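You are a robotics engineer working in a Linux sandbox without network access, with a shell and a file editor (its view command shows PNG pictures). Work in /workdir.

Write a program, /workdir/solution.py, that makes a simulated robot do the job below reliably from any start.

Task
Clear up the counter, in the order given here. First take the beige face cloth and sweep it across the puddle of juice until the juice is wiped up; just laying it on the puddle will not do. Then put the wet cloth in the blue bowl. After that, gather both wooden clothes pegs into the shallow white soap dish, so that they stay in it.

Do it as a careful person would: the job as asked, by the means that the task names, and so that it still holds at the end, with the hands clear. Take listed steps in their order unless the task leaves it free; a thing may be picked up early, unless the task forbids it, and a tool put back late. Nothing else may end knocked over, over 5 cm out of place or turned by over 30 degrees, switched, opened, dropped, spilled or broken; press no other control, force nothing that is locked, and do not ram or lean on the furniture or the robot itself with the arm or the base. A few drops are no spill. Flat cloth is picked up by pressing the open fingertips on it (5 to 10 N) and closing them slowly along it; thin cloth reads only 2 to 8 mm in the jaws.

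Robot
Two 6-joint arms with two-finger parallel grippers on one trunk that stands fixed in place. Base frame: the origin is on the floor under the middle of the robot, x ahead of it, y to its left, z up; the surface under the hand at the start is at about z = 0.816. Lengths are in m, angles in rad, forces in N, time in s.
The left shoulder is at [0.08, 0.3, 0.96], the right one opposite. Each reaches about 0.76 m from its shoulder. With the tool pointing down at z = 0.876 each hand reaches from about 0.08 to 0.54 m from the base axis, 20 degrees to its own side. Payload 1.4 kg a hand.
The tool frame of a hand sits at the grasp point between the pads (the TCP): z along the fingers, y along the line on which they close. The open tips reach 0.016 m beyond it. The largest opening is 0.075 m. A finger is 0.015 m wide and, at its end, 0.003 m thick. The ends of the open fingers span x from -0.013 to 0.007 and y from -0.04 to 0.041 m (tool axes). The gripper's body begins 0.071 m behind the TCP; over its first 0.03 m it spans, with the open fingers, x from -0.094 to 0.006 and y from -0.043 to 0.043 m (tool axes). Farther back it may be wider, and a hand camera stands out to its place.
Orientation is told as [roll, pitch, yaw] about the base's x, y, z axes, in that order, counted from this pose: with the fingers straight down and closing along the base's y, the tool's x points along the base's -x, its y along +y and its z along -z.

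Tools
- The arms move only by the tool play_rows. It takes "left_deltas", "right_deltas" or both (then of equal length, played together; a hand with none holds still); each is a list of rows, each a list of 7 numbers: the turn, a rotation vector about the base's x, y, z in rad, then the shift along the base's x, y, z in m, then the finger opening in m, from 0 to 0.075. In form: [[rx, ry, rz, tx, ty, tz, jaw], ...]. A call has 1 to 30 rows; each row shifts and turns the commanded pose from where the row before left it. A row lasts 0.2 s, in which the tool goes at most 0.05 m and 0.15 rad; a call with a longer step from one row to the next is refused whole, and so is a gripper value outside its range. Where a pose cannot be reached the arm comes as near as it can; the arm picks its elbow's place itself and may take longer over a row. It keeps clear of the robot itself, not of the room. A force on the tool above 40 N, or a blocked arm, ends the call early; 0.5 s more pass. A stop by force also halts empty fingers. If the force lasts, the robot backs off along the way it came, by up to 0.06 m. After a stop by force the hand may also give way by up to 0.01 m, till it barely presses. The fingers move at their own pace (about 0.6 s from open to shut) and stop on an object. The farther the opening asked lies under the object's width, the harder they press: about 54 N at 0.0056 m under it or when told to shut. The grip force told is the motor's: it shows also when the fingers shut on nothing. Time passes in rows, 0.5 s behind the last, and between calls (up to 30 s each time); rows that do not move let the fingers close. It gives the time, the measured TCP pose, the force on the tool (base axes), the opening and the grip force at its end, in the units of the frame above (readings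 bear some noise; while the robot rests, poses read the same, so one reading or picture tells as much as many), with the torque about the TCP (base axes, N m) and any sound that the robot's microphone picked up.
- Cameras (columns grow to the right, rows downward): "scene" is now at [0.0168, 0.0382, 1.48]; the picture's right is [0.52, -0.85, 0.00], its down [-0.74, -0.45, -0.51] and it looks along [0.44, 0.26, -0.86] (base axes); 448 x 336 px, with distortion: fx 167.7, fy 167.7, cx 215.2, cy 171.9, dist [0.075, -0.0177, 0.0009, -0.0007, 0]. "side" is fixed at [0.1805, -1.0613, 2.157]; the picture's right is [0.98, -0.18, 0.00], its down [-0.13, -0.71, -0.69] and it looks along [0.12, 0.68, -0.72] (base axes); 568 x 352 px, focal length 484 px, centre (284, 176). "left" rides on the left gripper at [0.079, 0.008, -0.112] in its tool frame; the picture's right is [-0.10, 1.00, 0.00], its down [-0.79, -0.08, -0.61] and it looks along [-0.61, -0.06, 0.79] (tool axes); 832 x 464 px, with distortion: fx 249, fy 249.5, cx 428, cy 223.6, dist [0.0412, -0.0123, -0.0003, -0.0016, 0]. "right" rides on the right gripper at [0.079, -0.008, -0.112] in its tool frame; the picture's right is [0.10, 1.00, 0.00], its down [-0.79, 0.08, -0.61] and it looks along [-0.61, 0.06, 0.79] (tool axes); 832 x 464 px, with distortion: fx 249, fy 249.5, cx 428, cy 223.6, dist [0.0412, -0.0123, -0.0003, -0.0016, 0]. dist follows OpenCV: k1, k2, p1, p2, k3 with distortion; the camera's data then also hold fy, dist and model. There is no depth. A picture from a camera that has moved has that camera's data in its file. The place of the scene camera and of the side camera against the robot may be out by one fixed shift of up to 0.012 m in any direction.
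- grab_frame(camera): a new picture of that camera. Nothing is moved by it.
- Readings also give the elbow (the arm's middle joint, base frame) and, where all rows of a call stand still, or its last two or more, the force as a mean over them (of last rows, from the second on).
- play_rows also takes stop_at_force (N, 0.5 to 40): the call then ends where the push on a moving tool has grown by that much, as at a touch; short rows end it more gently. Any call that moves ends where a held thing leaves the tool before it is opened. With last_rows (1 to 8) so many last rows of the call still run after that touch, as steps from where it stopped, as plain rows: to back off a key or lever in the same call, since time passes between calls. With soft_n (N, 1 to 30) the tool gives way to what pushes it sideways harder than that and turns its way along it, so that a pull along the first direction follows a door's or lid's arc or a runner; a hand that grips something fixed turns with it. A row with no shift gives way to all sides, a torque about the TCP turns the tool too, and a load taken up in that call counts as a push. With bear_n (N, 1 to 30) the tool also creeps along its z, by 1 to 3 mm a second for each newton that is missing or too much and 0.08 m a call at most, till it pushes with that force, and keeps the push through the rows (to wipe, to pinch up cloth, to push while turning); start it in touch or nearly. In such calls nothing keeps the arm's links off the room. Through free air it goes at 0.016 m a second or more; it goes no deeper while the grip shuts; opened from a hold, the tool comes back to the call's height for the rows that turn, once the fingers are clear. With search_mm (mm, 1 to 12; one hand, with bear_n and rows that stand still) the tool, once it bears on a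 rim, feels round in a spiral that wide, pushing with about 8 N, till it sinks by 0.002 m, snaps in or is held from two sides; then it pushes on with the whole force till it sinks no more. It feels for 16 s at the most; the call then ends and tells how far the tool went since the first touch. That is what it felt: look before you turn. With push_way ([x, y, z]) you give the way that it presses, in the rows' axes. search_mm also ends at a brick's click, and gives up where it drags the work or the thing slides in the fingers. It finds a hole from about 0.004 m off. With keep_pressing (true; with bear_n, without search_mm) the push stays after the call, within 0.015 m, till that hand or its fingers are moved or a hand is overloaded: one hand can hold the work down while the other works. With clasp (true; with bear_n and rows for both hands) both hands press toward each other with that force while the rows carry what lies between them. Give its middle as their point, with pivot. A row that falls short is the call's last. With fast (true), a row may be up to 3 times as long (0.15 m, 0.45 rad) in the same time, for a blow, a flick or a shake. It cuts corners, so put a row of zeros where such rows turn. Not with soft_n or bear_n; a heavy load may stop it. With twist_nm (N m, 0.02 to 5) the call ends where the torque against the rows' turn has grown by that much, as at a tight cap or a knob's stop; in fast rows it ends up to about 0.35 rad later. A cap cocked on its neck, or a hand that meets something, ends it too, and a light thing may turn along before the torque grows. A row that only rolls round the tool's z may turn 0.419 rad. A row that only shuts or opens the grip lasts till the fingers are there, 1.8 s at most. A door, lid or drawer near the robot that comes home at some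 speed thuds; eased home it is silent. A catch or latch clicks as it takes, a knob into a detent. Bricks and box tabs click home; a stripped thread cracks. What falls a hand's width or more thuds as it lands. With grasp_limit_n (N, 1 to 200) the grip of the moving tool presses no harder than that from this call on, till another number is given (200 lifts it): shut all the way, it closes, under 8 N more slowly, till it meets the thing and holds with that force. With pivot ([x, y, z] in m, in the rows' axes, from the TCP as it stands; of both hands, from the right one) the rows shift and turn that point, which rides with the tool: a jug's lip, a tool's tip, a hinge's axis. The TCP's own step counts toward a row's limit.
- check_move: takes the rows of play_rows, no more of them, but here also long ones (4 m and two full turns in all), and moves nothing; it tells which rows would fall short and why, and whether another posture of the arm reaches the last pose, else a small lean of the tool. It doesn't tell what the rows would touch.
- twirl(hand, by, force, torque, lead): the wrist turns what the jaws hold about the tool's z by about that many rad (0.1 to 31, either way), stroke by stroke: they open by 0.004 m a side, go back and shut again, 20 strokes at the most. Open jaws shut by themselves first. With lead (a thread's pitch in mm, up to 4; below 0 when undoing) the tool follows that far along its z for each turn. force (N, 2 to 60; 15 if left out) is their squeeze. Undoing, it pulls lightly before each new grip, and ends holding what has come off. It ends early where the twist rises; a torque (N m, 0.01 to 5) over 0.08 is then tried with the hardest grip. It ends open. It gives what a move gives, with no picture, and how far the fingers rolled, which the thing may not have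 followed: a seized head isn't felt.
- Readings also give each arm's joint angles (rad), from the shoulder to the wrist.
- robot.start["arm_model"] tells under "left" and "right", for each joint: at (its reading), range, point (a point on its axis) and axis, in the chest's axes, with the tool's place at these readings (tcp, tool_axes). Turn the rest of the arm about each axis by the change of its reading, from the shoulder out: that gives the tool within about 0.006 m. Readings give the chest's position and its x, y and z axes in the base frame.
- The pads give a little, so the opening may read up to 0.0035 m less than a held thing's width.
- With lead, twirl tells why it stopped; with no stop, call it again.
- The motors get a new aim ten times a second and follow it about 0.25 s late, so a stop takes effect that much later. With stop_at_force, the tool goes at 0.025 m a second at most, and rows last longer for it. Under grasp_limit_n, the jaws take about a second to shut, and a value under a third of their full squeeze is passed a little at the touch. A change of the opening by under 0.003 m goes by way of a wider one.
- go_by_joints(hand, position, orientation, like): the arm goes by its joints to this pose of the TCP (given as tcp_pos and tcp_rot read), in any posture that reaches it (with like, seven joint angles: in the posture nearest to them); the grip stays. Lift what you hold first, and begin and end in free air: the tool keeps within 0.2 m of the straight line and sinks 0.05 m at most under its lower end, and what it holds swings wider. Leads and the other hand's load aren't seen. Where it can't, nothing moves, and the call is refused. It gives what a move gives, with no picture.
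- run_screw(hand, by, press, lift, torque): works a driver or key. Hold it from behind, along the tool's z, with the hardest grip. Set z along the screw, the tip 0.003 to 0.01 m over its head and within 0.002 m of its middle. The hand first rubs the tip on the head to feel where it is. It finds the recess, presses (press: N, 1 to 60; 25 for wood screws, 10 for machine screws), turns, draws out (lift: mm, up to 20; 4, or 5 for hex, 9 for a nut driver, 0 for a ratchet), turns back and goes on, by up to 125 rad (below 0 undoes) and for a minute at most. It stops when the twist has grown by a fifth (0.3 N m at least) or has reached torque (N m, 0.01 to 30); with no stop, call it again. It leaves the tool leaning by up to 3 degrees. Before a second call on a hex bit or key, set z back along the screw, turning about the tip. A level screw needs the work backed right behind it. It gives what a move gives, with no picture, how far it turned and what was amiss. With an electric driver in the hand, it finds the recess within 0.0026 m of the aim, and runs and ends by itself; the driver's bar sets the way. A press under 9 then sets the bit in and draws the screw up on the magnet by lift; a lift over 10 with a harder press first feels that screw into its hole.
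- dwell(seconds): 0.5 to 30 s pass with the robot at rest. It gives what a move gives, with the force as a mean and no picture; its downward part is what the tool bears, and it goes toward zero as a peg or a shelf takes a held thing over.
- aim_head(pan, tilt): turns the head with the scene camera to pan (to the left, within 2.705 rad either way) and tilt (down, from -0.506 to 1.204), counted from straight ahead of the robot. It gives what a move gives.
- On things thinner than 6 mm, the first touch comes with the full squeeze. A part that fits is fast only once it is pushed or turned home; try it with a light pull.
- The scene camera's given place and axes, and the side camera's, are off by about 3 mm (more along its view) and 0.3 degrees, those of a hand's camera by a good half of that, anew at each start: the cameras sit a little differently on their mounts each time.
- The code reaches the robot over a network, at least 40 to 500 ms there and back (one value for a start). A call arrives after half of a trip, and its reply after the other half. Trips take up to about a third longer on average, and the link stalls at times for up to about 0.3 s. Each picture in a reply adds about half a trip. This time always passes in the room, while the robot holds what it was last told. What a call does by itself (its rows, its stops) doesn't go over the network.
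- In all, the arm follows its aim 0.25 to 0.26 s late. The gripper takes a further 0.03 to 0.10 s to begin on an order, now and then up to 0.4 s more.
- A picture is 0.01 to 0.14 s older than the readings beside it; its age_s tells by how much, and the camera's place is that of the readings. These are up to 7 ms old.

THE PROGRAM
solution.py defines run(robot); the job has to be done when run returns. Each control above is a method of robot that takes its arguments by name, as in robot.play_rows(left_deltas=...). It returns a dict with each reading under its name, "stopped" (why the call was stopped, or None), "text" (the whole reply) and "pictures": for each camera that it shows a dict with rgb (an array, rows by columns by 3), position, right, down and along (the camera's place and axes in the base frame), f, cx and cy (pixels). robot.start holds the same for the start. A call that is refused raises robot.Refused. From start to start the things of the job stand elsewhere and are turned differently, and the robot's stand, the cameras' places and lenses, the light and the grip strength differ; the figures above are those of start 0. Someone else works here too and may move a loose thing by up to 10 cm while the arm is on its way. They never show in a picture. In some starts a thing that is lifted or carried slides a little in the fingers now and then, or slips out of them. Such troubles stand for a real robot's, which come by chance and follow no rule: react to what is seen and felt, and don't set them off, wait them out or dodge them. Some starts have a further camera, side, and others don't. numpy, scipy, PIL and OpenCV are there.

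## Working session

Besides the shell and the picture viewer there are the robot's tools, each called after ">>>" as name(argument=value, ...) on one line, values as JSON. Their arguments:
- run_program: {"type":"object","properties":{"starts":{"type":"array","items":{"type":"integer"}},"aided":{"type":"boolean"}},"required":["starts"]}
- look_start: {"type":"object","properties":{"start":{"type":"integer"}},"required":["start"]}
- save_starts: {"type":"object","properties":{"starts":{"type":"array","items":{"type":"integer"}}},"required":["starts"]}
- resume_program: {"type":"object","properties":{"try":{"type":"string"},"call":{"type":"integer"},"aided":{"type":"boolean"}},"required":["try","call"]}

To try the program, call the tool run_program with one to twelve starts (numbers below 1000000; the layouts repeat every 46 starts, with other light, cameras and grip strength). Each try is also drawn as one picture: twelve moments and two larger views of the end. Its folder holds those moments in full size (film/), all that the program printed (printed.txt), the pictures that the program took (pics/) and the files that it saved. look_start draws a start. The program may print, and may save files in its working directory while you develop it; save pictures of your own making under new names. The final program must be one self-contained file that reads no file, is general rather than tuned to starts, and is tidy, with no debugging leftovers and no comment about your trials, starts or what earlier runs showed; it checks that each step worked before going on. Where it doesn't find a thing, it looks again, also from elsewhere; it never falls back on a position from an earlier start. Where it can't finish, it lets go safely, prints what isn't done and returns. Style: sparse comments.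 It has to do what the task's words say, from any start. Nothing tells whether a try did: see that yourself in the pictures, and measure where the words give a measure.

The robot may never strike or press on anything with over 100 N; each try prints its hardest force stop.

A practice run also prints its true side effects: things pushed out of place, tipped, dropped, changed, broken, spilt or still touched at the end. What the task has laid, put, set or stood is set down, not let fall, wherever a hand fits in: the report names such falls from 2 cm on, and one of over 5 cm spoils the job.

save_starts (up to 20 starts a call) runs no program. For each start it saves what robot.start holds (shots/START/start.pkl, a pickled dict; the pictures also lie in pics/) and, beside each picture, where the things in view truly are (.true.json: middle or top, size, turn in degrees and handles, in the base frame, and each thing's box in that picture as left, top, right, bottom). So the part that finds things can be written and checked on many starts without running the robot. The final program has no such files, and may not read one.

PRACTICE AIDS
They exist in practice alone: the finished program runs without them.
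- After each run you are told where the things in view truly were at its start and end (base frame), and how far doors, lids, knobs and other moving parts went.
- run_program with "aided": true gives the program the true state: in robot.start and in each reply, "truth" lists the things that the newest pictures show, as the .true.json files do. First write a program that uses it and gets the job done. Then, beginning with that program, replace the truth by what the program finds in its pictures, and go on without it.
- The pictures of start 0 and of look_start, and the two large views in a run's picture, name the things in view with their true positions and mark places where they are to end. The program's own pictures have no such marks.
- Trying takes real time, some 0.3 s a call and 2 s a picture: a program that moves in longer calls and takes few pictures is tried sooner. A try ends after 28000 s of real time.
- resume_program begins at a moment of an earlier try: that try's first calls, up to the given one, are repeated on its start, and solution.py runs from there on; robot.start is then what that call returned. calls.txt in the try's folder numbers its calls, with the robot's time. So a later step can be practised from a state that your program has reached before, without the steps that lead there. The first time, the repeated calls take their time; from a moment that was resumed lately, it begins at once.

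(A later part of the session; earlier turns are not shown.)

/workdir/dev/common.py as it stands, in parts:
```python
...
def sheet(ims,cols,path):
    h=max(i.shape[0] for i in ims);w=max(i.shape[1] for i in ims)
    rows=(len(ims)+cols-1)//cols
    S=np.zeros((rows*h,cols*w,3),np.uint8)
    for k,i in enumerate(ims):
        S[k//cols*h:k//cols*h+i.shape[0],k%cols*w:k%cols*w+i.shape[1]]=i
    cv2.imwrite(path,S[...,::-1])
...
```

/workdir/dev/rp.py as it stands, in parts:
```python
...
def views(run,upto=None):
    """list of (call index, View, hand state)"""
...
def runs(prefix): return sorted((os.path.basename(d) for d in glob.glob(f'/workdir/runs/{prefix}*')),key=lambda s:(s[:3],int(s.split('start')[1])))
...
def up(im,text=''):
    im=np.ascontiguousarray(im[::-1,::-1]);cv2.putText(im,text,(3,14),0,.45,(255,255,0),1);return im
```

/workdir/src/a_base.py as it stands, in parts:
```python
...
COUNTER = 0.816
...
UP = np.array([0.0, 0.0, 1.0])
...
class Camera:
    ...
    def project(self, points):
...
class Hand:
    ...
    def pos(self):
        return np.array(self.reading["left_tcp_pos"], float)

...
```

```bash
cd /workdir; cat src/d_job.py; cat dev/wrap.py; cat mk.sh; cat dev/nt.sh
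```

```text
LOOKOUTS = [((0.32, 0.22, 1.04), 0, 12), ((0.39, 0.20, 1.08), 0, 22), ((0.49, 0.30, 1.03), 0, 30),
            ((0.38, 0.02, 1.04), -15, 20), ((0.33, 0.33, 1.04), 0, 14), ((0.42, 0.14, 1.02), 25, 25)]
CLOTH_CLEAR, CLOTH_OVER_BOWL = 0.25, 0.32
FEW_DROPS = 8


class Job:
    def __init__(self, robot):
        self.robot, self.hand, self.room = robot, Hand(robot), Room()
        self.rest_pose, self.setbacks, self.strokes, self.stowings = None, 0, 0, 0
        self.surveyed, self.wiped, self.in_bowl = False, False, 0
        self.hand.view(robot.start["pictures"]["left"])

    def work(self, step, done, tries):
        """Look, and take the step anew until a look shows that it is done."""
        for left in range(tries, -1, -1):
            try:
                if not self.surveyed:
                    self.survey()
                if done() or not left:
                    return
                self.surveyed = False
                step()
            except (Setback, self.robot.Refused) as trouble:
                print(f"Setback: {trouble}")
                self.setbacks += 1
                self.let_go()

    def holding(self):
        return self.hand.jaw == 0 and self.hand.opening > 0.0012

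    def let_go(self):
        """Set down whatever is still held, where it lay or else right below, and draw the hand up."""
        hand = self.hand
        for pose in (self.rest_pose, (at(hand.pos, 0.03), hand.goal[1])):
            with suppress(Setback, self.robot.Refused):
                if pose and self.holding():
                    self.travel(*pose, step=0.02)
                    break
        with suppress(Setback, self.robot.Refused):
            hand.set_jaw(max(hand.jaw, min(hand.opening + 0.015, 0.075)))
            hand.move((at(hand.target, max(0.14, hand.target[2] - COUNTER)), hand.goal[1]))

    def travel(self, pos, rot, height=0.14, step=0.03, jaw=None):
        self.hand.follow(plan_route(self.hand, self.room, pos, rot, height, step), jaw)

    def carry(self, *poses, step=0.02):
        self.hand.move(*poses, step=step)
        self.check_hold()

    def check_hold(self):
        if not self.holding():
            raise Setback("the load slipped out of the fingers")

    def look_from(self, lookout, height=0.14):
        place, yaw, lean = lookout
        self.travel(np.maximum(place, at((-1, -1), height)), attitude(deg(yaw), deg(lean)), height)
        if self.hand.jaw:
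            self.hand.set_jaw(0)
        view = self.hand.look()
        self.hand.cast = self.hand.cast or view.cast
        return view

    def seek(self, find, name, height):
        for lookout in LOOKOUTS:
            found = find(self.look_from(lookout, height))
            self.check_hold()
            if found:
                return found
        raise Setback(f"the {name} is not in sight")

    def survey(self):
        """Look the counter over from one place after another until everything is accounted for."""
        room, views, dishes, bowls, loose = self.room, [], [], [], []
        room.cloth, room.laid = None, []
        for lookout in LOOKOUTS:
            view = self.look_from(lookout)
            if self.holding():
                raise Setback("something clings to the fingers")
            views.append(view)
            dish, bowl = find_dish(view), find_bowl(view)
            dishes, bowls = dishes + [dish] * bool(dish), bowls + [bowl] * bool(bowl)
            room.dish = max(dishes, key=lambda seen: seen.score, default=room.dish)
            room.bowl = max(bowls, key=lambda seen: seen.score, default=room.bowl)
            room.wall = room.wall or find_wall(view)
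            pegs, laid = room.sort_pegs(view, dish if dish and norm(dish.xy - room.dish.xy) < 0.02 else room.dish)
            room.laid = max(laid, room.laid, key=len)
            loose += [peg for peg in pegs if apart(peg, loose)]
            room.pegs = [peg for peg in loose if apart(peg, room.laid)]
            room.cloth = max(filter(None, [room.cloth, find_cloth(view)]), key=lambda seen: seen.mask.sum(), default=None)
            room.puddle = find_puddle(view) if room.puddle is None else room.puddle
            if len(views) > 1 and room.bowl and room.puddle is not None:
                cloth_clear = self.judge_cloth(views)
                if cloth_clear and dishes and bowls and room.wall and len(room.pegs + room.laid) > 1:
                    break
        for name in ("dish", "bowl", "wall", "puddle"):
            if getattr(room, name) is None:
                raise Setback(f"the {name} is not in sight")
        if not self.strokes:
            clutter = find_clutter(views[min(2, len(views) - 1)])
            room.clutter = clutter[cKDTree(room.puddle).query(clutter)[0] > 0.015]
        self.surveyed = True

    def judge_cloth(self, views):
        """Note how much of the cloth lies in the bowl and whether the juice is gone; tell if the views suffice."""
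        room = self.room
        points = np.concatenate([find_stowed(view, room.bowl) for view in views[:2]])
        self.in_bowl = np.mean(norm(points - room.bowl.xy, axis=1) < BOWL_RADIUS + 0.008) if len(points) > 600 else 0
        juice, share = max((find_juice(view, room.puddle) for view in views), key=lambda sight: sight[1])
        self.wiped = self.strokes > 0 and len(juice) < FEW_DROPS and share > 0.8
        return share > 0.95 if self.in_bowl > 0.35 else room.cloth and len(views) > 2

    def stowed(self):
        return self.in_bowl > (0.93 if self.stowings < 3 else 0.7)

    def cloth_done(self):
        return self.wiped and self.stowed()

    def pegs_done(self):
        return len(self.room.laid) > 1

    def use_cloth(self):
        if self.in_bowl > 0.35:
            self.pinch_in_bowl()
        else:
            self.pinch_on_counter()
        self.wipe()
        self.stow()

    def pinch_on_counter(self):
        hand, room = self.hand, self.room
        if room.cloth is None:
            raise Setback("the cloth is not in sight")
        spot, rot = plan_pinch(hand, room, room.cloth)
        self.travel(tips_at(spot - 0.03 * heading(hand.arm.bearing(spot)), 0.075, rot), rot, jaw=0.06)
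        cloth = find_cloth(hand.look())
        if cloth is None or not still_lies(room.cloth, cloth, spot):
            raise Setback("the cloth is not where it was")
        self.pinch(spot, rot, 0.018)

    def pinch_in_bowl(self):
        hand, spot = self.hand, self.room.bowl.xy
        rot = attitude(hand.arm.bearing(spot), deg(10))
        rot = hand.leaned(tips_at(spot, 0.05, rot), rot)
        self.travel(tips_at(spot, 0.13, rot), rot, jaw=0.05)
        self.pinch(spot, rot, 0.04)

    def pinch(self, spot, rot, height):
        hand = self.hand
        hand.move((tips_at(spot, height, rot), rot))
        hand.settle(tips_at(spot, height, rot), 0.005)
        hand.press(0.03, 0.021)
        hand.set_jaw(*np.linspace(hand.jaw, 0, 9)[1:], 0)
        if not self.holding():
            raise Setback("the fingers shut without the cloth")
        self.rest_pose = tips_at(spot, height, rot), rot
        hand.shift(0.03 * UP)
        self.carry((at(hand.target, CLOTH_CLEAR + height - 0.018), rot), step=0.015)

    def wipe(self):
        for _ in range(4):
            juice = self.juice_left() if self.strokes else self.room.puddle
            if len(juice) < FEW_DROPS:
                return
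            self.sweep(juice)

    def sweep(self, juice):
        """Lower the cloth behind the juice and draw it across in a zigzag."""
        start, end, rot = plan_stroke(self.hand, self.room, juice)
        back = (start - end) / norm(start - end)
        line = np.linspace(start, end, int(norm(start - end) / 0.02) + 2)
        line[1:-1] += np.outer(0.02 * (-1) ** np.arange(len(line) - 2), [-back[1], back[0]])
        self.carry((at(start, CLOTH_CLEAR), rot))
        self.carry((tips_at(start + 0.01 * back, 0.06, rot), rot), (tips_at(start, 0.012, rot), rot), step=0.015)
        self.strokes += 1
        self.carry(*[(tips_at(xy, 0.005, rot), rot) for xy in line], step=0.008)
        self.carry((tips_at(end + 0.01 * back, 0.08, rot), rot), (at(end + 0.05 * back, CLOTH_CLEAR), rot), step=0.015)

    def juice_left(self):
        """Hold the cloth aside and look at the puddle's place."""
        hand, room = self.hand, self.room
        aside = np.minimum(room.puddle.mean(0) + [-0.095, 0.17], [np.inf, room.wall - 0.115])
        for yaw in (0, 20):
            self.carry((at(aside, CLOTH_CLEAR), attitude(deg(yaw), deg(14))))
            view = hand.look()
            pegs = room.sort_pegs(view, room.dish)[0]
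            room.pegs = pegs + [peg for peg in room.pegs if apart(peg, pegs)]
            juice, share = find_juice(view, room.puddle, find_held(view, hand.pos))
            if share > 0.85 or len(juice) >= FEW_DROPS:
                break
        return juice

    def stow(self):
        """Let the cloth down into the middle of the bowl, and open only once it rests there."""
        hand, room, confirmed = self.hand, self.room, False
        self.carry((at(hand.target, CLOTH_OVER_BOWL - 0.02), hand.goal[1]))
        for _ in range(4):
            yaw = hand.arm.bearing(room.bowl.xy)
            over, rot = room.bowl.xy - 0.025 * heading(yaw), attitude(yaw, deg(20))
            self.carry((at(over, CLOTH_OVER_BOWL), rot))
            offset = sideways_hang(hand.look(), hand.pos, yaw)
            self.carry((at(over - offset, CLOTH_OVER_BOWL - 0.02), rot), (at(over - offset, 0.145), rot), step=0.012)
            bowl = find_bowl(hand.look())
            if confirmed or bowl and norm(bowl.xy - room.bowl.xy) < 0.025:
                break
            self.carry((at(over, CLOTH_OVER_BOWL), rot))
            before, room.bowl = room.bowl, self.seek(find_bowl, "bowl", CLOTH_OVER_BOWL - 0.02)
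            confirmed = norm(before.xy - room.bowl.xy) < 0.02
        else:
            raise Setback("the bowl keeps changing its place")
        self.carry((at(over - offset / 2, 0.06), rot), step=0.012)
        self.rest_pose = hand.goal
        hand.set_jaw(*[hand.opening + 0.025] * 2)
        self.stowings += 1
        hand.move((at(hand.target, 0.17), rot))

    def move_peg(self):
        pegs = self.room.pegs
        if not pegs:
            raise Setback("a peg is not in sight")
        self.lay_peg(self.pick_peg(pegs[self.setbacks % len(pegs)]))

    def pick_peg(self, peg):
        """Grip the peg and return the grip's rotation at no yaw."""
        hand, room = self.hand, self.room
        floor = 0.012 * (dish_distance(peg.xy, room.dish.angle, room.dish.xy) < 0.005)
        others = [other for other in room.pegs if other is not peg]
        for _ in range(3):
            yaw, hold, opening = plan_grip(hand, room, peg)
            rot = turn(yaw * UP) @ hold
            self.travel(tips_at(peg.xy, floor + 0.045, rot, opening), rot, 0.12, jaw=opening)
            found = find_pegs(hand.look(), room.dish, around(peg.xy, 0.12))
            found = [seen for seen in found if norm(seen.xy - peg.xy) < 0.035]
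            if not found:
                raise Setback("a peg is not where it was")
            before, peg = peg, min(found, key=lambda seen: norm(seen.xy - peg.xy))
            room.pegs = others + [peg]
            if norm(peg.xy - before.xy) < 0.012 and abs(np.sin(peg.angle - before.angle)) < 0.15:
                break
        above = tips_at(peg.xy, floor + 0.016, rot, opening)
        hand.move((above, rot), step=0.012)
        hand.settle(above)
        hand.press(hand.pos[2] - tips_at(peg.xy, floor - 0.007, rot, PEG_WIDTH)[2], 0.013)
        hand.set_jaw(0.02, 0, 0)
        if hand.opening < 0.004:
            raise Setback("the fingers shut without the peg")
        room.pegs, self.rest_pose = others, (tips_at(peg.xy, floor, rot), rot)
        hand.shift(0.05 * UP)
        self.check_hold()
        return hold

    def lay_peg(self, hold):
        hand, room = self.hand, self.room
        for _ in range(5):
            plan = plan_drop(hand, room, hold)
            if plan is None:
                raise Setback("the dish is out of reach")
            _, spot, rot = plan
            self.travel(tips_at(spot, 0.045, rot), rot, 0.07, step=0.02)
            self.check_hold()
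            before, dish = room.dish, find_dish(hand.look(), around(spot, 0.22))
            room.shift_dish(dish or self.seek(find_dish, "dish", 0.14))
            if dish and norm(dish.xy - before.xy) < 0.012 and abs(np.sin(dish.angle - before.angle)) < 0.2:
                break
        else:
            raise Setback("the dish can't be made out under the peg")
        above = tips_at(spot + dish.xy - before.xy, 0.03, rot)
        hand.move((above, rot), step=0.012)
        hand.settle(above)
        hand.press(0.024, 0.011)
        self.rest_pose = hand.goal
        hand.set_jaw(*[hand.opening + 0.011] * 2)
        hand.shift(0.05 * UP)


def run(robot):
    job = Job(robot)
    job.work(job.use_cloth, job.cloth_done, 7)
    if job.strokes and job.in_bowl > 0.5:
        job.work(job.move_peg, job.pegs_done, 8)
    for done, failing in ((job.wiped, "the juice is not wiped up"), (job.stowed(), "the cloth is not in the bowl"),
                          (job.pegs_done(), "the pegs are not both in the dish")):
        if not done:
            print(f"Not done: {failing}")


import pickle as _pk, traceback as _tb
_LOG=[];_TXT=[]
def note(*a): _TXT.append(' '.join(str(np.round(x,4)) if isinstance(x,(np.ndarray,float,np.floating)) else str(x) for x in a))
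class _Rec:
    def __init__(s,r): s._r=r;s.start=r.start;s.Refused=r.Refused;_LOG.append(('start',{},r.start))
    def __getattr__(s,n):
        f=getattr(s._r,n)
        def g(**k):
            r=f(**k)
            lite=dict(r);lite['pictures']={c:{a:b for a,b in p.items() if a!='rgb'}|{'png':cv2.imencode('.jpg',p['rgb'],[1,97,cv2.IMWRITE_JPEG_SAMPLING_FACTOR,cv2.IMWRITE_JPEG_SAMPLING_FACTOR_444])[1].tobytes()} for c,p in r.get('pictures',{}).items()}
            _LOG.append((n,k,lite))
            st=[x.name for x in _tb.extract_stack()[:-1] if x.filename.endswith('solution.py') or x.filename=='<string>']
            if 'left_tcp_pos' in r:
                extra=[l[:110] for l in r['text'].split('\n') if not l.startswith(('time_s','left_','right_','chest','head','left joints','right joints'))]
                note(len(_LOG)-1,r['time_s'],'/'.join(st[-4:]),r['left_tcp_pos'],np.degrees(r['left_tcp_rot']).round(),'F',r['left_wrist_force'],'jaw',r['left_opening'],r['left_finger_force'],extra or '')
            else: note(len(_LOG)-1,n,k if n=='grab_frame' else '','/'.join(st[-4:]))
            return r
        return g
def _spy(name,show):
    f=globals()[name]
    def g(*a,**k):
        r=f(*a,**k);note('   #',name,show(r));return r
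    globals()[name]=g
_r3=lambda p:None if p is None else [round(float(x),3) for x in np.hstack(p)]
_spy('find_dish',_r3);_spy('find_bowl',_r3);_spy('find_pegs',lambda r:[_r3(p) for p in r]);_spy('find_juice',lambda r:(len(r[0]),round(float(r[1]),2)))
_spy('sideways_hang',_r3);_spy('still_lies',bool)
_sv=Job.survey
def _c(s):
    _sv(s);r=s.room;note('   = survey in_bowl',s.in_bowl,'wiped',s.wiped,'dish',_r3(r.dish),'bowl',_r3(r.bowl),'loose',[_r3(p) for p in r.pegs],'laid',[_r3(p) for p in r.laid])
Job.survey=_c
_print=print
def print(*a): note('   !!',*a);_print(f'[call {len(_LOG)-1}]',*a)
_run=run
def run(robot):
    try: _run(_Rec(robot))
    finally:
        _pk.dump(_LOG,open('log.pkl','wb'));open('notes.txt','w').write('\n'.join(_TXT)+'\n')
cd /workdir
cat src/a_base.py src/b_find.py src/c_plan.py src/d_job.py > solution.py
[ "$1" = final ] || cat dev/wrap.py >> solution.py
python3 -m py_compile solution.py && wc -l solution.py
# usage: nt.sh run [from to]
grep -v "grab_frame${NOSPY:+\|  #}" /workdir/runs/$1/notes.txt | sed -e 's#/path/play##; s#/play##; s#run/##g; s#<lambda>##' | awk -v a=${2:-0} -v b=${3:-9999} '{if ($1+0>0) n=$1+0; if(n>=a&&n<=b) print}' | cut -c1-${W:-200}
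```

```bash
cd /workdir; ls runs | tail -30; ls runs/015_start47 runs/015_start47/film; cat dev/bv.py dev/common.py; NOSPY= W=230 sh dev/nt.sh 015_start47 0 75
```

```text
012_start58
012_start61
012_start62
012_start70
012_start78
012_start84
012_start85
012_start87
013_start49
013_start50
013_start53
013_start58
014_start49
014_start52
014_start53
014_start58
014_start61
014_start70
015_start46
015_start47
015_start48
015_start51
015_start54
015_start55
015_start56
015_start57
015_start59
015_start60
015_start62
015_start63
runs/015_start47:
calls.txt
film
film.png
log.pkl
notes.txt
pics
printed.txt
solution.py

runs/015_start47/film:
00_0s.png
01_22s.png
02_53s.png
03_74s.png
04_94s.png
05_121s.png
06_148s.png
07_189s.png
08_229s.png
09_273s.png
10_342s.png
11_399s.png
# bowl views
from rp import *
ims=[]
for r in runs(sys.argv[1]):
    L=open(f'/workdir/runs/{r}/notes.txt').read().split('\n');b=np.array(T(r)['small plastic bowl'][0]['centre'][:2])
    who={int(l.split()[0]):l for l in L if 'grab_frame' in l};vs=views(r);prev=''
    for v in vs[1:]:
        w=who[v.call];kind='stow' if 'stow/look' in w else 'survey' if 'survey' in w else ''
        if kind=='stow' and v.pos[2]<1.05 or kind=='survey' and prev=='stow' and v.pos[0]>.35:
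            plan=v.plan(BOWL_HEIGHT,around(b,.14),.0012);im=rgbplan(v,plan);ims.append(up(im,f'{r[4:]} {v.call}'));prev=kind
sheet(ims,int(sys.argv[2]),'a.png')
import pickle,json,glob,os,numpy as np,cv2
def load(s):
    return pickle.load(open(f'/workdir/shots/{s}/start.pkl','rb'))
def truth(s):
    th={}
    for f in glob.glob(f'/workdir/shots/{s}/pics/*.true.json'):
        for t in json.load(open(f))['things']:
            th[(t['name'],tuple(t['centre']))]=t
    out={}
    for k,t in sorted(th.items()):
        out.setdefault(k[0],[]).append(t)
    return out
def sheet(ims,cols,path):
    h=max(i.shape[0] for i in ims);w=max(i.shape[1] for i in ims)
    rows=(len(ims)+cols-1)//cols
    S=np.zeros((rows*h,cols*w,3),np.uint8)
    for k,i in enumerate(ims):
        S[k//cols*h:k//cols*h+i.shape[0],k%cols*w:k%cols*w+i.shape[1]]=i
    cv2.imwrite(path,S[...,::-1])
def project(p,P):
    P=np.asarray(P,float)
    R=np.array([p['right'],p['down'],p['along']])
    q=(P-np.array(p['position']))@R.T
    x=q[...,0]/q[...,2];y=q[...,1]/q[...,2]
    d=p.get('dist')
    if d is not None:
        k1,k2,p1,p2,k3=d
        r2=x*x+y*y;k=1+k1*r2+k2*r2*r2+k3*r2**3
        x,y=x*k+2*p1*x*y+p2*(r2+2*x*x),y*k+p1*(r2+2*y*y)+2*p2*x*y
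    return np.stack([p['f']*x+p['cx'],p.get('fy',p['f'])*y+p['cy']],-1)
def top(p,z=0.816,x0=.25,x1=1.05,y0=-.25,y1=.65,res=.001):
    xs=np.arange(x1,x0,-res);ys=np.arange(y1,y0,-res)
    X,Y=np.meshgrid(xs,ys,indexing='ij')
    uv=project(p,np.stack([X,Y,np.full_like(X,z)],-1)).astype(np.float32)
    im=cv2.remap(p['rgb'],uv[...,0],uv[...,1],cv2.INTER_CUBIC)
    return im
def grid(im,x0=.25,x1=1.05,y0=-.25,y1=.65,res=.001):
    for x in np.arange(np.ceil(x0*10)/10,x1,.1):
        r=int((x1-x)/res);cv2.line(im,(0,r),(im.shape[1],r),(255,255,0),1);cv2.putText(im,f'{x:.1f}',(0,r-2),0,.4,(255,255,0))
    for y in np.arange(np.ceil(y0*10)/10,y1,.1):
        c=int((y1-y)/res);cv2.line(im,(c,0),(c,im.shape[0]),(255,255,0),1);cv2.putText(im,f'{y:.1f}',(c+2,12),0,.4,(255,255,0))
    return im
1 2.6 look_from/travel/follow [0.3215, 0.2214, 1.0395] [ -0. -13.   3.] F [1.9, 1.0, 1.7] jaw 0.0749 0.0 
2 3.9 survey/look_from/set_jaw [0.3205, 0.2229, 1.039] [ -0. -13.   3.] F [3.6, -0.5, 2.2] jaw 0.0 41.6 
   # find_dish [0.496, 0.374, 1.536, 0.728]
   # find_bowl [0.52, -0.002, 0.658]
   # find_pegs [[0.389, 0.011, -2.749], [0.388, 0.257, 0.799]]
4 9.8 look_from/travel/follow [0.3849, 0.2011, 1.0791] [ -1. -23.   3.] F [-6.3, 3.4, -5.2] jaw 0.0 41.3 
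   # find_dish [0.498, 0.374, 1.536, 0.761]
   # find_bowl [0.52, -0.002, 0.698]
   # find_pegs []
   # find_juice (921, 0.65)
   # find_juice (1630, 1.0)
6 15.3 look_from/travel/follow [0.4857, 0.2995, 1.0348] [ -1. -31.   4.] F [-1.2, -0.6, 1.7] jaw 0.0 41.8 
   # find_dish None
   # find_bowl [0.522, 0.0, 0.575]
   # find_pegs []
   # find_juice (921, 0.65)
   # find_juice (1630, 1.0)
   # find_juice (1087, 0.62)
   = survey in_bowl 0 wiped False dish [0.498, 0.374, 1.536, 0.761] bowl [0.52, -0.002, 0.698] loose [[0.389, 0.011, -2.749], [0.388, 0.257, 0.799]] laid []
8 21.8 pinch_on_counter/travel/follow [0.6005, 0.2849, 0.9091] [ -1. -31.   2.] F [3.9, -0.2, 0.8] jaw 0.0598 0.1 
   # still_lies True
10 24.0 pinch/move/follow [0.6303, 0.2844, 0.855] [ -1. -31.   2.] F [-8.3, 0.1, 1.1] jaw 0.0598 0.1 
11 24.9 pinch/settle/shift [0.6325, 0.2811, 0.8526] [ -1. -31.   2.] F [-12.1, 1.0, -0.7] jaw 0.0598 0.0 
12 26.8 pinch/press/shift [0.642, 0.2788, 0.8387] [ -1. -33.   2.] F [5.0, 0.3, 4.5] jaw 0.0598 0.1 
13 30.1 pinch_on_counter/pinch/set_jaw [0.6495, 0.2803, 0.8418] [ -2. -36.   2.] F [10.0, -0.2, 1.7] jaw 0.0117 0.1 ['stopped in row 7 (left hand): the held thing left the tool; the commanded pose is now the measured one']
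   !! Setback: a move was cut short (stopped in row 7 (left hand): the held thing left the tool; the commanded pose is now the measured one)
14 33.4 let_go/travel/follow [0.6473, 0.2794, 0.8554] [ -2. -36.   2.] F [2.2, -0.2, 3.2] jaw 0.0073 10.6 
15 34.5 work/let_go/set_jaw [0.6475, 0.2788, 0.8554] [ -2. -36.   2.] F [-2.3, -0.7, 0.9] jaw 0.0221 0.2 
16 37.0 let_go/move/follow [0.646, 0.2796, 0.9447] [ -2. -38.   2.] F [14.3, -0.7, 2.3] jaw 0.0221 0.0 
17 40.4 look_from/travel/follow [0.3197, 0.2201, 1.0359] [ -1. -12.   3.] F [0.2, 0.7, -1.2] jaw 0.0221 0.0 
18 41.5 survey/look_from/set_jaw [0.3192, 0.22, 1.0358] [ -1. -12.   3.] F [1.8, -1.1, 0.3] jaw 0.0 41.1 
   # find_dish [0.496, 0.374, 1.466, 0.734]
   # find_bowl [0.518, 0.0, 0.665]
   # find_pegs [[0.388, 0.012, -2.743], [0.388, 0.258, 0.799]]
20 47.1 look_from/travel/follow [0.3882, 0.199, 1.0771] [ -1. -22.   3.] F [1.4, 0.4, 0.3] jaw 0.0 41.2 
   # find_dish [0.496, 0.374, 1.536, 0.761]
   # find_bowl [0.52, -0.002, 0.714]
   # find_pegs []
   # find_juice (701, 0.58)
   # find_juice (1633, 1.0)
22 52.8 look_from/travel/follow [0.4856, 0.2983, 1.0339] [ -1. -31.   3.] F [-0.8, -0.7, 1.2] jaw 0.0 40.8 
   # find_dish None
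   # find_bowl [0.52, 0.0, 0.544]
   # find_pegs []
   # find_juice (701, 0.58)
   # find_juice (1633, 1.0)
   # find_juice (1105, 0.64)
   = survey in_bowl 0 wiped False dish [0.496, 0.374, 1.536, 0.761] bowl [0.52, -0.002, 0.714] loose [[0.388, 0.012, -2.743], [0.388, 0.258, 0.799]] laid []
24 59.8 pinch_on_counter/travel/follow [0.662, 0.294, 0.9136] [ -2. -45.   4.] F [2.8, -0.8, 2.9] jaw 0.0601 0.2 
   # still_lies True
26 62.0 pinch/move/follow [0.6872, 0.294, 0.8509] [ -2. -44.   4.] F [-9.2, 0.0, 0.6] jaw 0.0601 0.1 
27 63.0 pinch/settle/shift [0.6967, 0.2958, 0.8532] [ -2. -45.   4.] F [-15.2, 0.3, 0.9] jaw 0.0601 0.0 
28 64.9 pinch/press/shift [0.7067, 0.2955, 0.8434] [ -3. -47.   4.] F [-4.3, -1.1, 5.1] jaw 0.0601 0.1 
29 73.4 pinch_on_counter/pinch/set_jaw [0.7107, 0.2937, 0.8431] [ -4. -48.   4.] F [-4.0, -0.3, 3.1] jaw 0.0088 29.8 
30 74.9 pinch_on_counter/pinch/shift [0.7023, 0.2944, 0.8458] [ -3. -46.   4.] F [-3.3, -0.7, -1.8] jaw 0.0087 29.9 
31 79.1 carry/move/follow [0.6963, 0.2949, 1.0472] [ -5. -60.   6.] F [-5.9, -0.7, -4.2] jaw 0.0082 28.8 
32 81.9 carry/move/follow [0.5592, 0.187, 1.056] [ -5. -37.   5.] F [10.6, -2.3, 4.4] jaw 0.0082 28.7 
33 86.1 carry/move/follow [0.5556, 0.1857, 0.8555] [ -2. -31.   4.] F [0.0, 0.2, 4.1] jaw 0.0081 28.7 
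34 93.4 carry/move/follow [0.4702, 0.1913, 0.848] [ -4. -32.   5.] F [5.1, -1.7, 1.7] jaw 0.0081 28.4 
35 95.9 carry/move/follow [0.4368, 0.1759, 0.8481] [ -4. -32.   5.] F [4.0, -2.7, 1.4] jaw 0.0081 28.2 
36 100.2 carry/move/follow [0.4768, 0.1839, 1.0637] [ -2. -29.   4.] F [-8.7, 1.9, -6.7] jaw 0.0081 28.7 
37 103.2 carry/move/follow [0.4061, 0.354, 1.0601] [ -0. -16.   3.] F [5.0, -0.3, 3.2] jaw 0.0081 28.6 
   # find_pegs [[0.386, 0.016, -2.729]]
   # find_juice (0, 0.61)
39 105.5 carry/move/follow [0.4031, 0.3524, 1.0617] [ -1. -16.  22.] F [-4.1, -0.4, -3.3] jaw 0.0077 24.9 
   # find_pegs []
   # find_juice (0, 0.85)
41 107.7 carry/move/follow [0.4042, 0.3543, 1.1055] [ -3. -25.  23.] F [-1.1, -1.1, -2.6] jaw 0.0077 25.4 
42 112.7 carry/move/follow [0.4946, 0.0171, 1.1301] [ -3. -49. -27.] F [-7.0, 4.9, -6.6] jaw 0.0076 24.1 
   # sideways_hang [0.008, 0.012]
44 118.0 carry/move/follow [0.4895, -0.0002, 0.962] [ -1. -25. -29.] F [-8.2, 6.4, -3.7] jaw 0.0076 24.6 
   # find_bowl [0.524, -0.006, 0.503]
46 121.0 carry/move/follow [0.4922, 0.0036, 0.884] [ -1. -21. -29.] F [-3.7, 2.2, 0.8] jaw 0.0076 24.2 
47 122.3 use_cloth/stow/set_jaw [0.4921, 0.0044, 0.8796] [ -1. -21. -30.] F [-7.1, 4.5, -1.6] jaw 0.0325 0.0 
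48 124.8 stow/move/follow [0.4926, 0.0058, 0.9747] [ -1. -27. -30.] F [0.5, -0.1, -0.2] jaw 0.0325 0.0 
49 127.6 look_from/travel/follow [0.3195, 0.2151, 1.0376] [ -1. -12.   3.] F [1.4, -1.1, 1.7] jaw 0.0325 0.1 
50 128.7 survey/look_from/set_jaw [0.3183, 0.2157, 1.0367] [ -1. -12.   3.] F [2.6, -1.2, 1.6] jaw 0.0 44.2 
   # find_dish [0.496, 0.376, 1.536, 0.742]
   # find_bowl [0.52, 0.002, 0.693]
   # find_pegs [[0.389, 0.013, -2.736], [0.388, 0.26, 0.803]]
52 133.3 look_from/travel/follow [0.3855, 0.1996, 1.0769] [ -1. -22.   4.] F [-6.2, 3.7, -5.0] jaw 0.0 45.0 
   # find_dish [0.496, 0.374, 1.536, 0.772]
   # find_bowl [0.518, 0.0, 0.691]
   # find_pegs []
   # find_juice (0, 0.57)
   # find_juice (0, 1.0)
   = survey in_bowl 0.7779 wiped True dish [0.496, 0.374, 1.536, 0.772] bowl [0.52, 0.002, 0.693] loose [[0.389, 0.013, -2.736], [0.388, 0.26, 0.803]] laid []
54 139.7 pinch_in_bowl/travel/follow [0.5089, 0.0082, 0.9651] [ -1. -28. -29.] F [5.8, -2.6, 3.2] jaw 0.0504 0.0 
55 141.7 pinch/move/follow [0.5128, 0.0035, 0.882] [ -1. -23. -29.] F [2.2, -1.3, 1.5] jaw 0.0504 0.0 
56 142.6 pinch/settle/shift [0.5134, 0.0057, 0.8693] [ -1. -23. -29.] F [2.3, -2.1, 1.5] jaw 0.0504 0.0 
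57 144.5 pinch/press/shift [0.5196, 0.0008, 0.8564] [ -1. -25. -29.] F [6.9, -4.4, 7.9] jaw 0.0502 0.1 
58 147.9 pinch_in_bowl/pinch/set_jaw [0.5218, -0.0062, 0.859] [ -3. -27. -29.] F [-2.5, 2.4, 5.0] jaw 0.0085 58.2 
59 149.4 pinch_in_bowl/pinch/shift [0.5157, 0.001, 0.8705] [ -2. -24. -30.] F [-9.0, 4.9, -1.5] jaw 0.0075 53.4 
60 153.6 carry/move/follow [0.5131, 0.0077, 1.0808] [ -2. -45. -29.] F [7.6, -5.5, 5.4] jaw 0.0075 52.9 
61 158.4 carry/move/follow [0.4058, 0.3527, 1.0604] [  1. -18.   1.] F [6.9, -0.2, 4.1] jaw 0.0074 53.3 
   # find_pegs [[0.387, 0.016, -2.722]]
   # find_juice (0, 0.67)
63 160.8 carry/move/follow [0.4048, 0.352, 1.0644] [ -1. -17.  21.] F [-2.0, -0.3, -1.8] jaw 0.0073 52.4 
   # find_pegs []
   # find_juice (0, 0.71)
65 163.0 carry/move/follow [0.407, 0.3541, 1.1101] [ -3. -25.  22.] F [-2.6, -2.1, -4.9] jaw 0.0073 52.3 
66 167.9 carry/move/follow [0.4995, 0.0198, 1.1337] [ -4. -50. -25.] F [7.0, -4.1, 5.5] jaw 0.0072 52.0 
   # sideways_hang [0.004, 0.006]
68 173.4 carry/move/follow [0.4956, 0.0103, 0.9627] [ -1. -25. -28.] F [-2.4, 2.3, -0.1] jaw 0.0072 51.8 
   # find_bowl [0.522, -0.006, 0.433]
70 176.3 carry/move/follow [0.4949, 0.0099, 0.8817] [ -1. -21. -29.] F [-9.0, 6.7, -1.1] jaw 0.0072 51.6 
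71 178.0 use_cloth/stow/set_jaw [0.4953, 0.0104, 0.8808] [ -1. -21. -28.] F [1.7, -0.5, 0.8] jaw 0.0323 0.2 
72 180.5 stow/move/follow [0.495, 0.013, 0.9749] [ -1. -27. -30.] F [-1.7, 0.8, -1.3] jaw 0.0323 0.0 
73 183.3 look_from/travel/follow [0.3202, 0.2164, 1.0364] [ -1. -12.   3.] F [3.2, -2.2, 2.6] jaw 0.0323 0.0 
74 184.4 survey/look_from/set_jaw [0.3202, 0.2166, 1.0367] [ -1. -13.   3.] F [2.3, -1.9, 0.9] jaw 0.0001 42.4 
   # find_dish [0.496, 0.378, 1.536, 0.733]
   # find_bowl [0.518, 0.004, 0.65]
   # find_pegs [[0.389, 0.014, -2.737], [0.388, 0.26, 0.802]]
```

View /workdir/runs/015_start47/film.png

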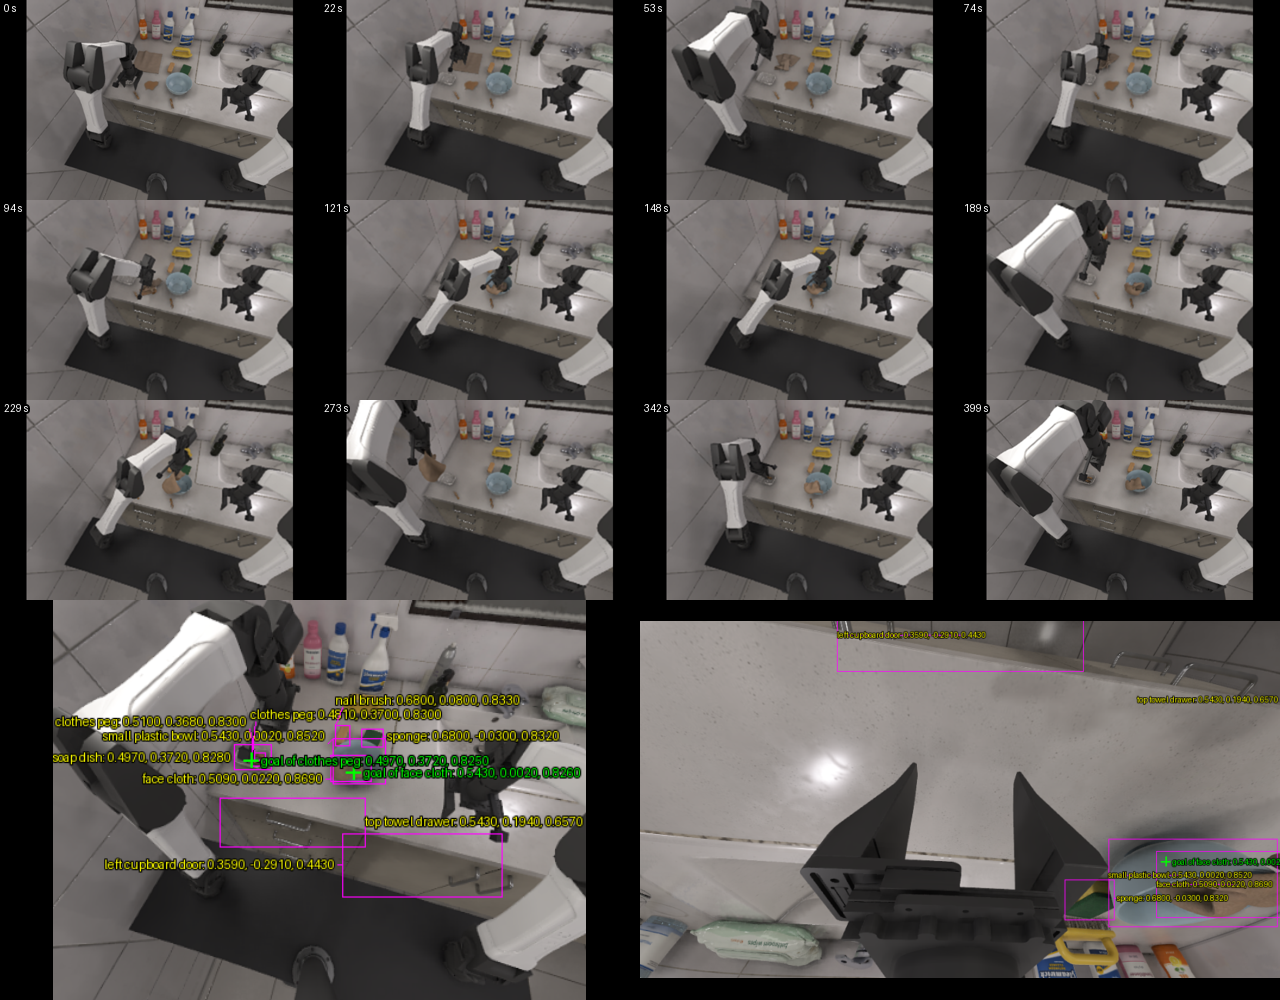

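```bash
cd /workdir; cat dev/rp.py dev/sh.py; ls runs/015_start47/pics | head -80; cat runs/015_start47/pics/*43*.json | head -50
```

```text
import pickle,glob,sys,os
from common import sheet,truth as truth0
for f in sorted(glob.glob('/workdir/src/[a-c]_*.py')): exec(compile(open(f).read(),f,'exec'))
np.set_printoptions(precision=3,suppress=True,linewidth=200)
class Fake:
    pass
def pic(p):
    p=dict(p)
    if 'rgb' not in p: p['rgb']=cv2.imdecode(np.frombuffer(p['png'],np.uint8),1)
    return p
def log(run): return pickle.load(open(glob.glob(f'/workdir/runs/{run}/log.pkl')[0],'rb'))
def views(run,upto=None):
    """list of (call index, View, hand state)"""
    L=log(run);r=Fake();r.start=L[0][2];h=Hand(r);out=[]
    for i,(n,k,rep) in enumerate(L[:upto]):
        if 'left_tcp_pos' in rep: h.reading=rep
        if 'left' in rep.get('pictures',{}):
            v=h.view(pic(rep['pictures']['left']))
            if len(out)==1: h.cast=v.cast
            v.pos,v.rot,v.call,v.opening=h.pos,h.fix@h.read_rot,i,h.opening
            out.append(v)
    return out
def runs(prefix): return sorted((os.path.basename(d) for d in glob.glob(f'/workdir/runs/{prefix}*')),key=lambda s:(s[:3],int(s.split('start')[1])))
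def cached(prefix):
    f=f'/tmp/views_{prefix}.pkl'
    if not os.path.exists(f): pickle.dump({r:views(r) for r in runs(prefix)},open(f,'wb'))
    return pickle.load(open(f,'rb'))
def T(run): return truth0(int(run.split('start')[1])%46)
def rgbplan(v,plan): 
    im=plan.sample(v.camera.rgb).astype(np.uint8);im[~plan.seen]//=3;return np.ascontiguousarray(im)
def px(plan,xy): return (int(round((xy[1]-plan.ys[0])/plan.cell)),int(round((xy[0]-plan.xs[0])/plan.cell)))
def up(im,text=''):
    im=np.ascontiguousarray(im[::-1,::-1]);cv2.putText(im,text,(3,14),0,.45,(255,255,0),1);return im
import sys,glob
from common import *
run,cam=sys.argv[1],sys.argv[2]
fs=sorted(glob.glob(f'/workdir/runs/{run}*/pics/*_{cam}.png'))
if len(sys.argv)>5:
    a,b=map(int,sys.argv[5].split(':'));fs=fs[a:b]
sc=float(sys.argv[3]) if len(sys.argv)>3 else 1
cols=int(sys.argv[4]) if len(sys.argv)>4 else 3
ims=[]
for f in fs:
    im=cv2.imread(f)[...,::-1].copy()
    if cam in('left','right'): im=im[::-1,::-1].copy()
    im=cv2.resize(im,None,fx=sc,fy=sc,interpolation=cv2.INTER_AREA if sc<1 else cv2.INTER_CUBIC)
    cv2.putText(im,os.path.basename(f)[:3],(5,20),0,.6,(255,255,0),2);ims.append(im)
sheet(ims,cols,f'/workdir/dev/{cam}.png');print(len(fs))
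000_left.json
000_left.png
000_right.json
000_right.png
000_scene.json
000_scene.png
000_side.json
000_side.png
003_left.json
003_left.png
006_left.json
006_left.png
009_left.json
009_left.png
012_left.json
012_left.png
024_left.json
024_left.png
027_left.json
027_left.png
030_left.json
030_left.png
033_left.json
033_left.png
052_left.json
052_left.png
054_left.json
054_left.png
059_left.json
059_left.png
061_left.json
061_left.png
069_left.json
069_left.png
071_left.json
071_left.png
083_left.json
083_left.png
085_left.json
085_left.png
089_left.json
089_left.png
091_left.json
091_left.png
098_left.json
098_left.png
101_left.json
101_left.png
112_left.json
112_left.png
114_left.json
114_left.png
117_left.json
117_left.png
120_left.json
120_left.png
126_left.json
126_left.png
129_left.json
129_left.png
139_left.json
139_left.png
141_left.json
141_left.png
145_left.json
145_left.png
147_left.json
147_left.png
151_left.json
151_left.png
153_left.json
153_left.png
155_left.json
155_left.png
162_left.json
162_left.png
164_left.json
164_left.png
166_left.json
166_left.pngcat: 'runs/015_start47/pics/*43*.json': No such file or directory
```

```bash
cd /workdir/dev; cat > hv.py <<'E'
# raw hand-camera views at stow (high / low)
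from rp import *
ims=[]
for r in runs(sys.argv[1]):
    L=open(f'/workdir/runs/{r}/notes.txt').read().split('\n')
    who={int(l.split()[0]):l for l in L if 'grab_frame' in l};vs=views(r)
    for v in vs[1:]:
        w=who[v.call]
        if 'stow/look' in w:
            im=v.camera.rgb.copy()
            for h in (0,.05,.1,.15,.2):
                p=v.camera.project(v.pos-h*UP).round().astype(int);cv2.circle(im,tuple(map(int,p)),4,(255,0,0),-1)
            im=cv2.resize(im[:300,180:680],None,fx=.62,fy=.62,interpolation=cv2.INTER_AREA)
            ims.append(up(im,f'{r[4:]} {v.call} z{v.pos[2]-COUNTER:.2f}'))
sheet(ims,int(sys.argv[2]),'a.png')
E
python3 hv.py '015_start[45][679]' 6
```

```text
(no output)
```

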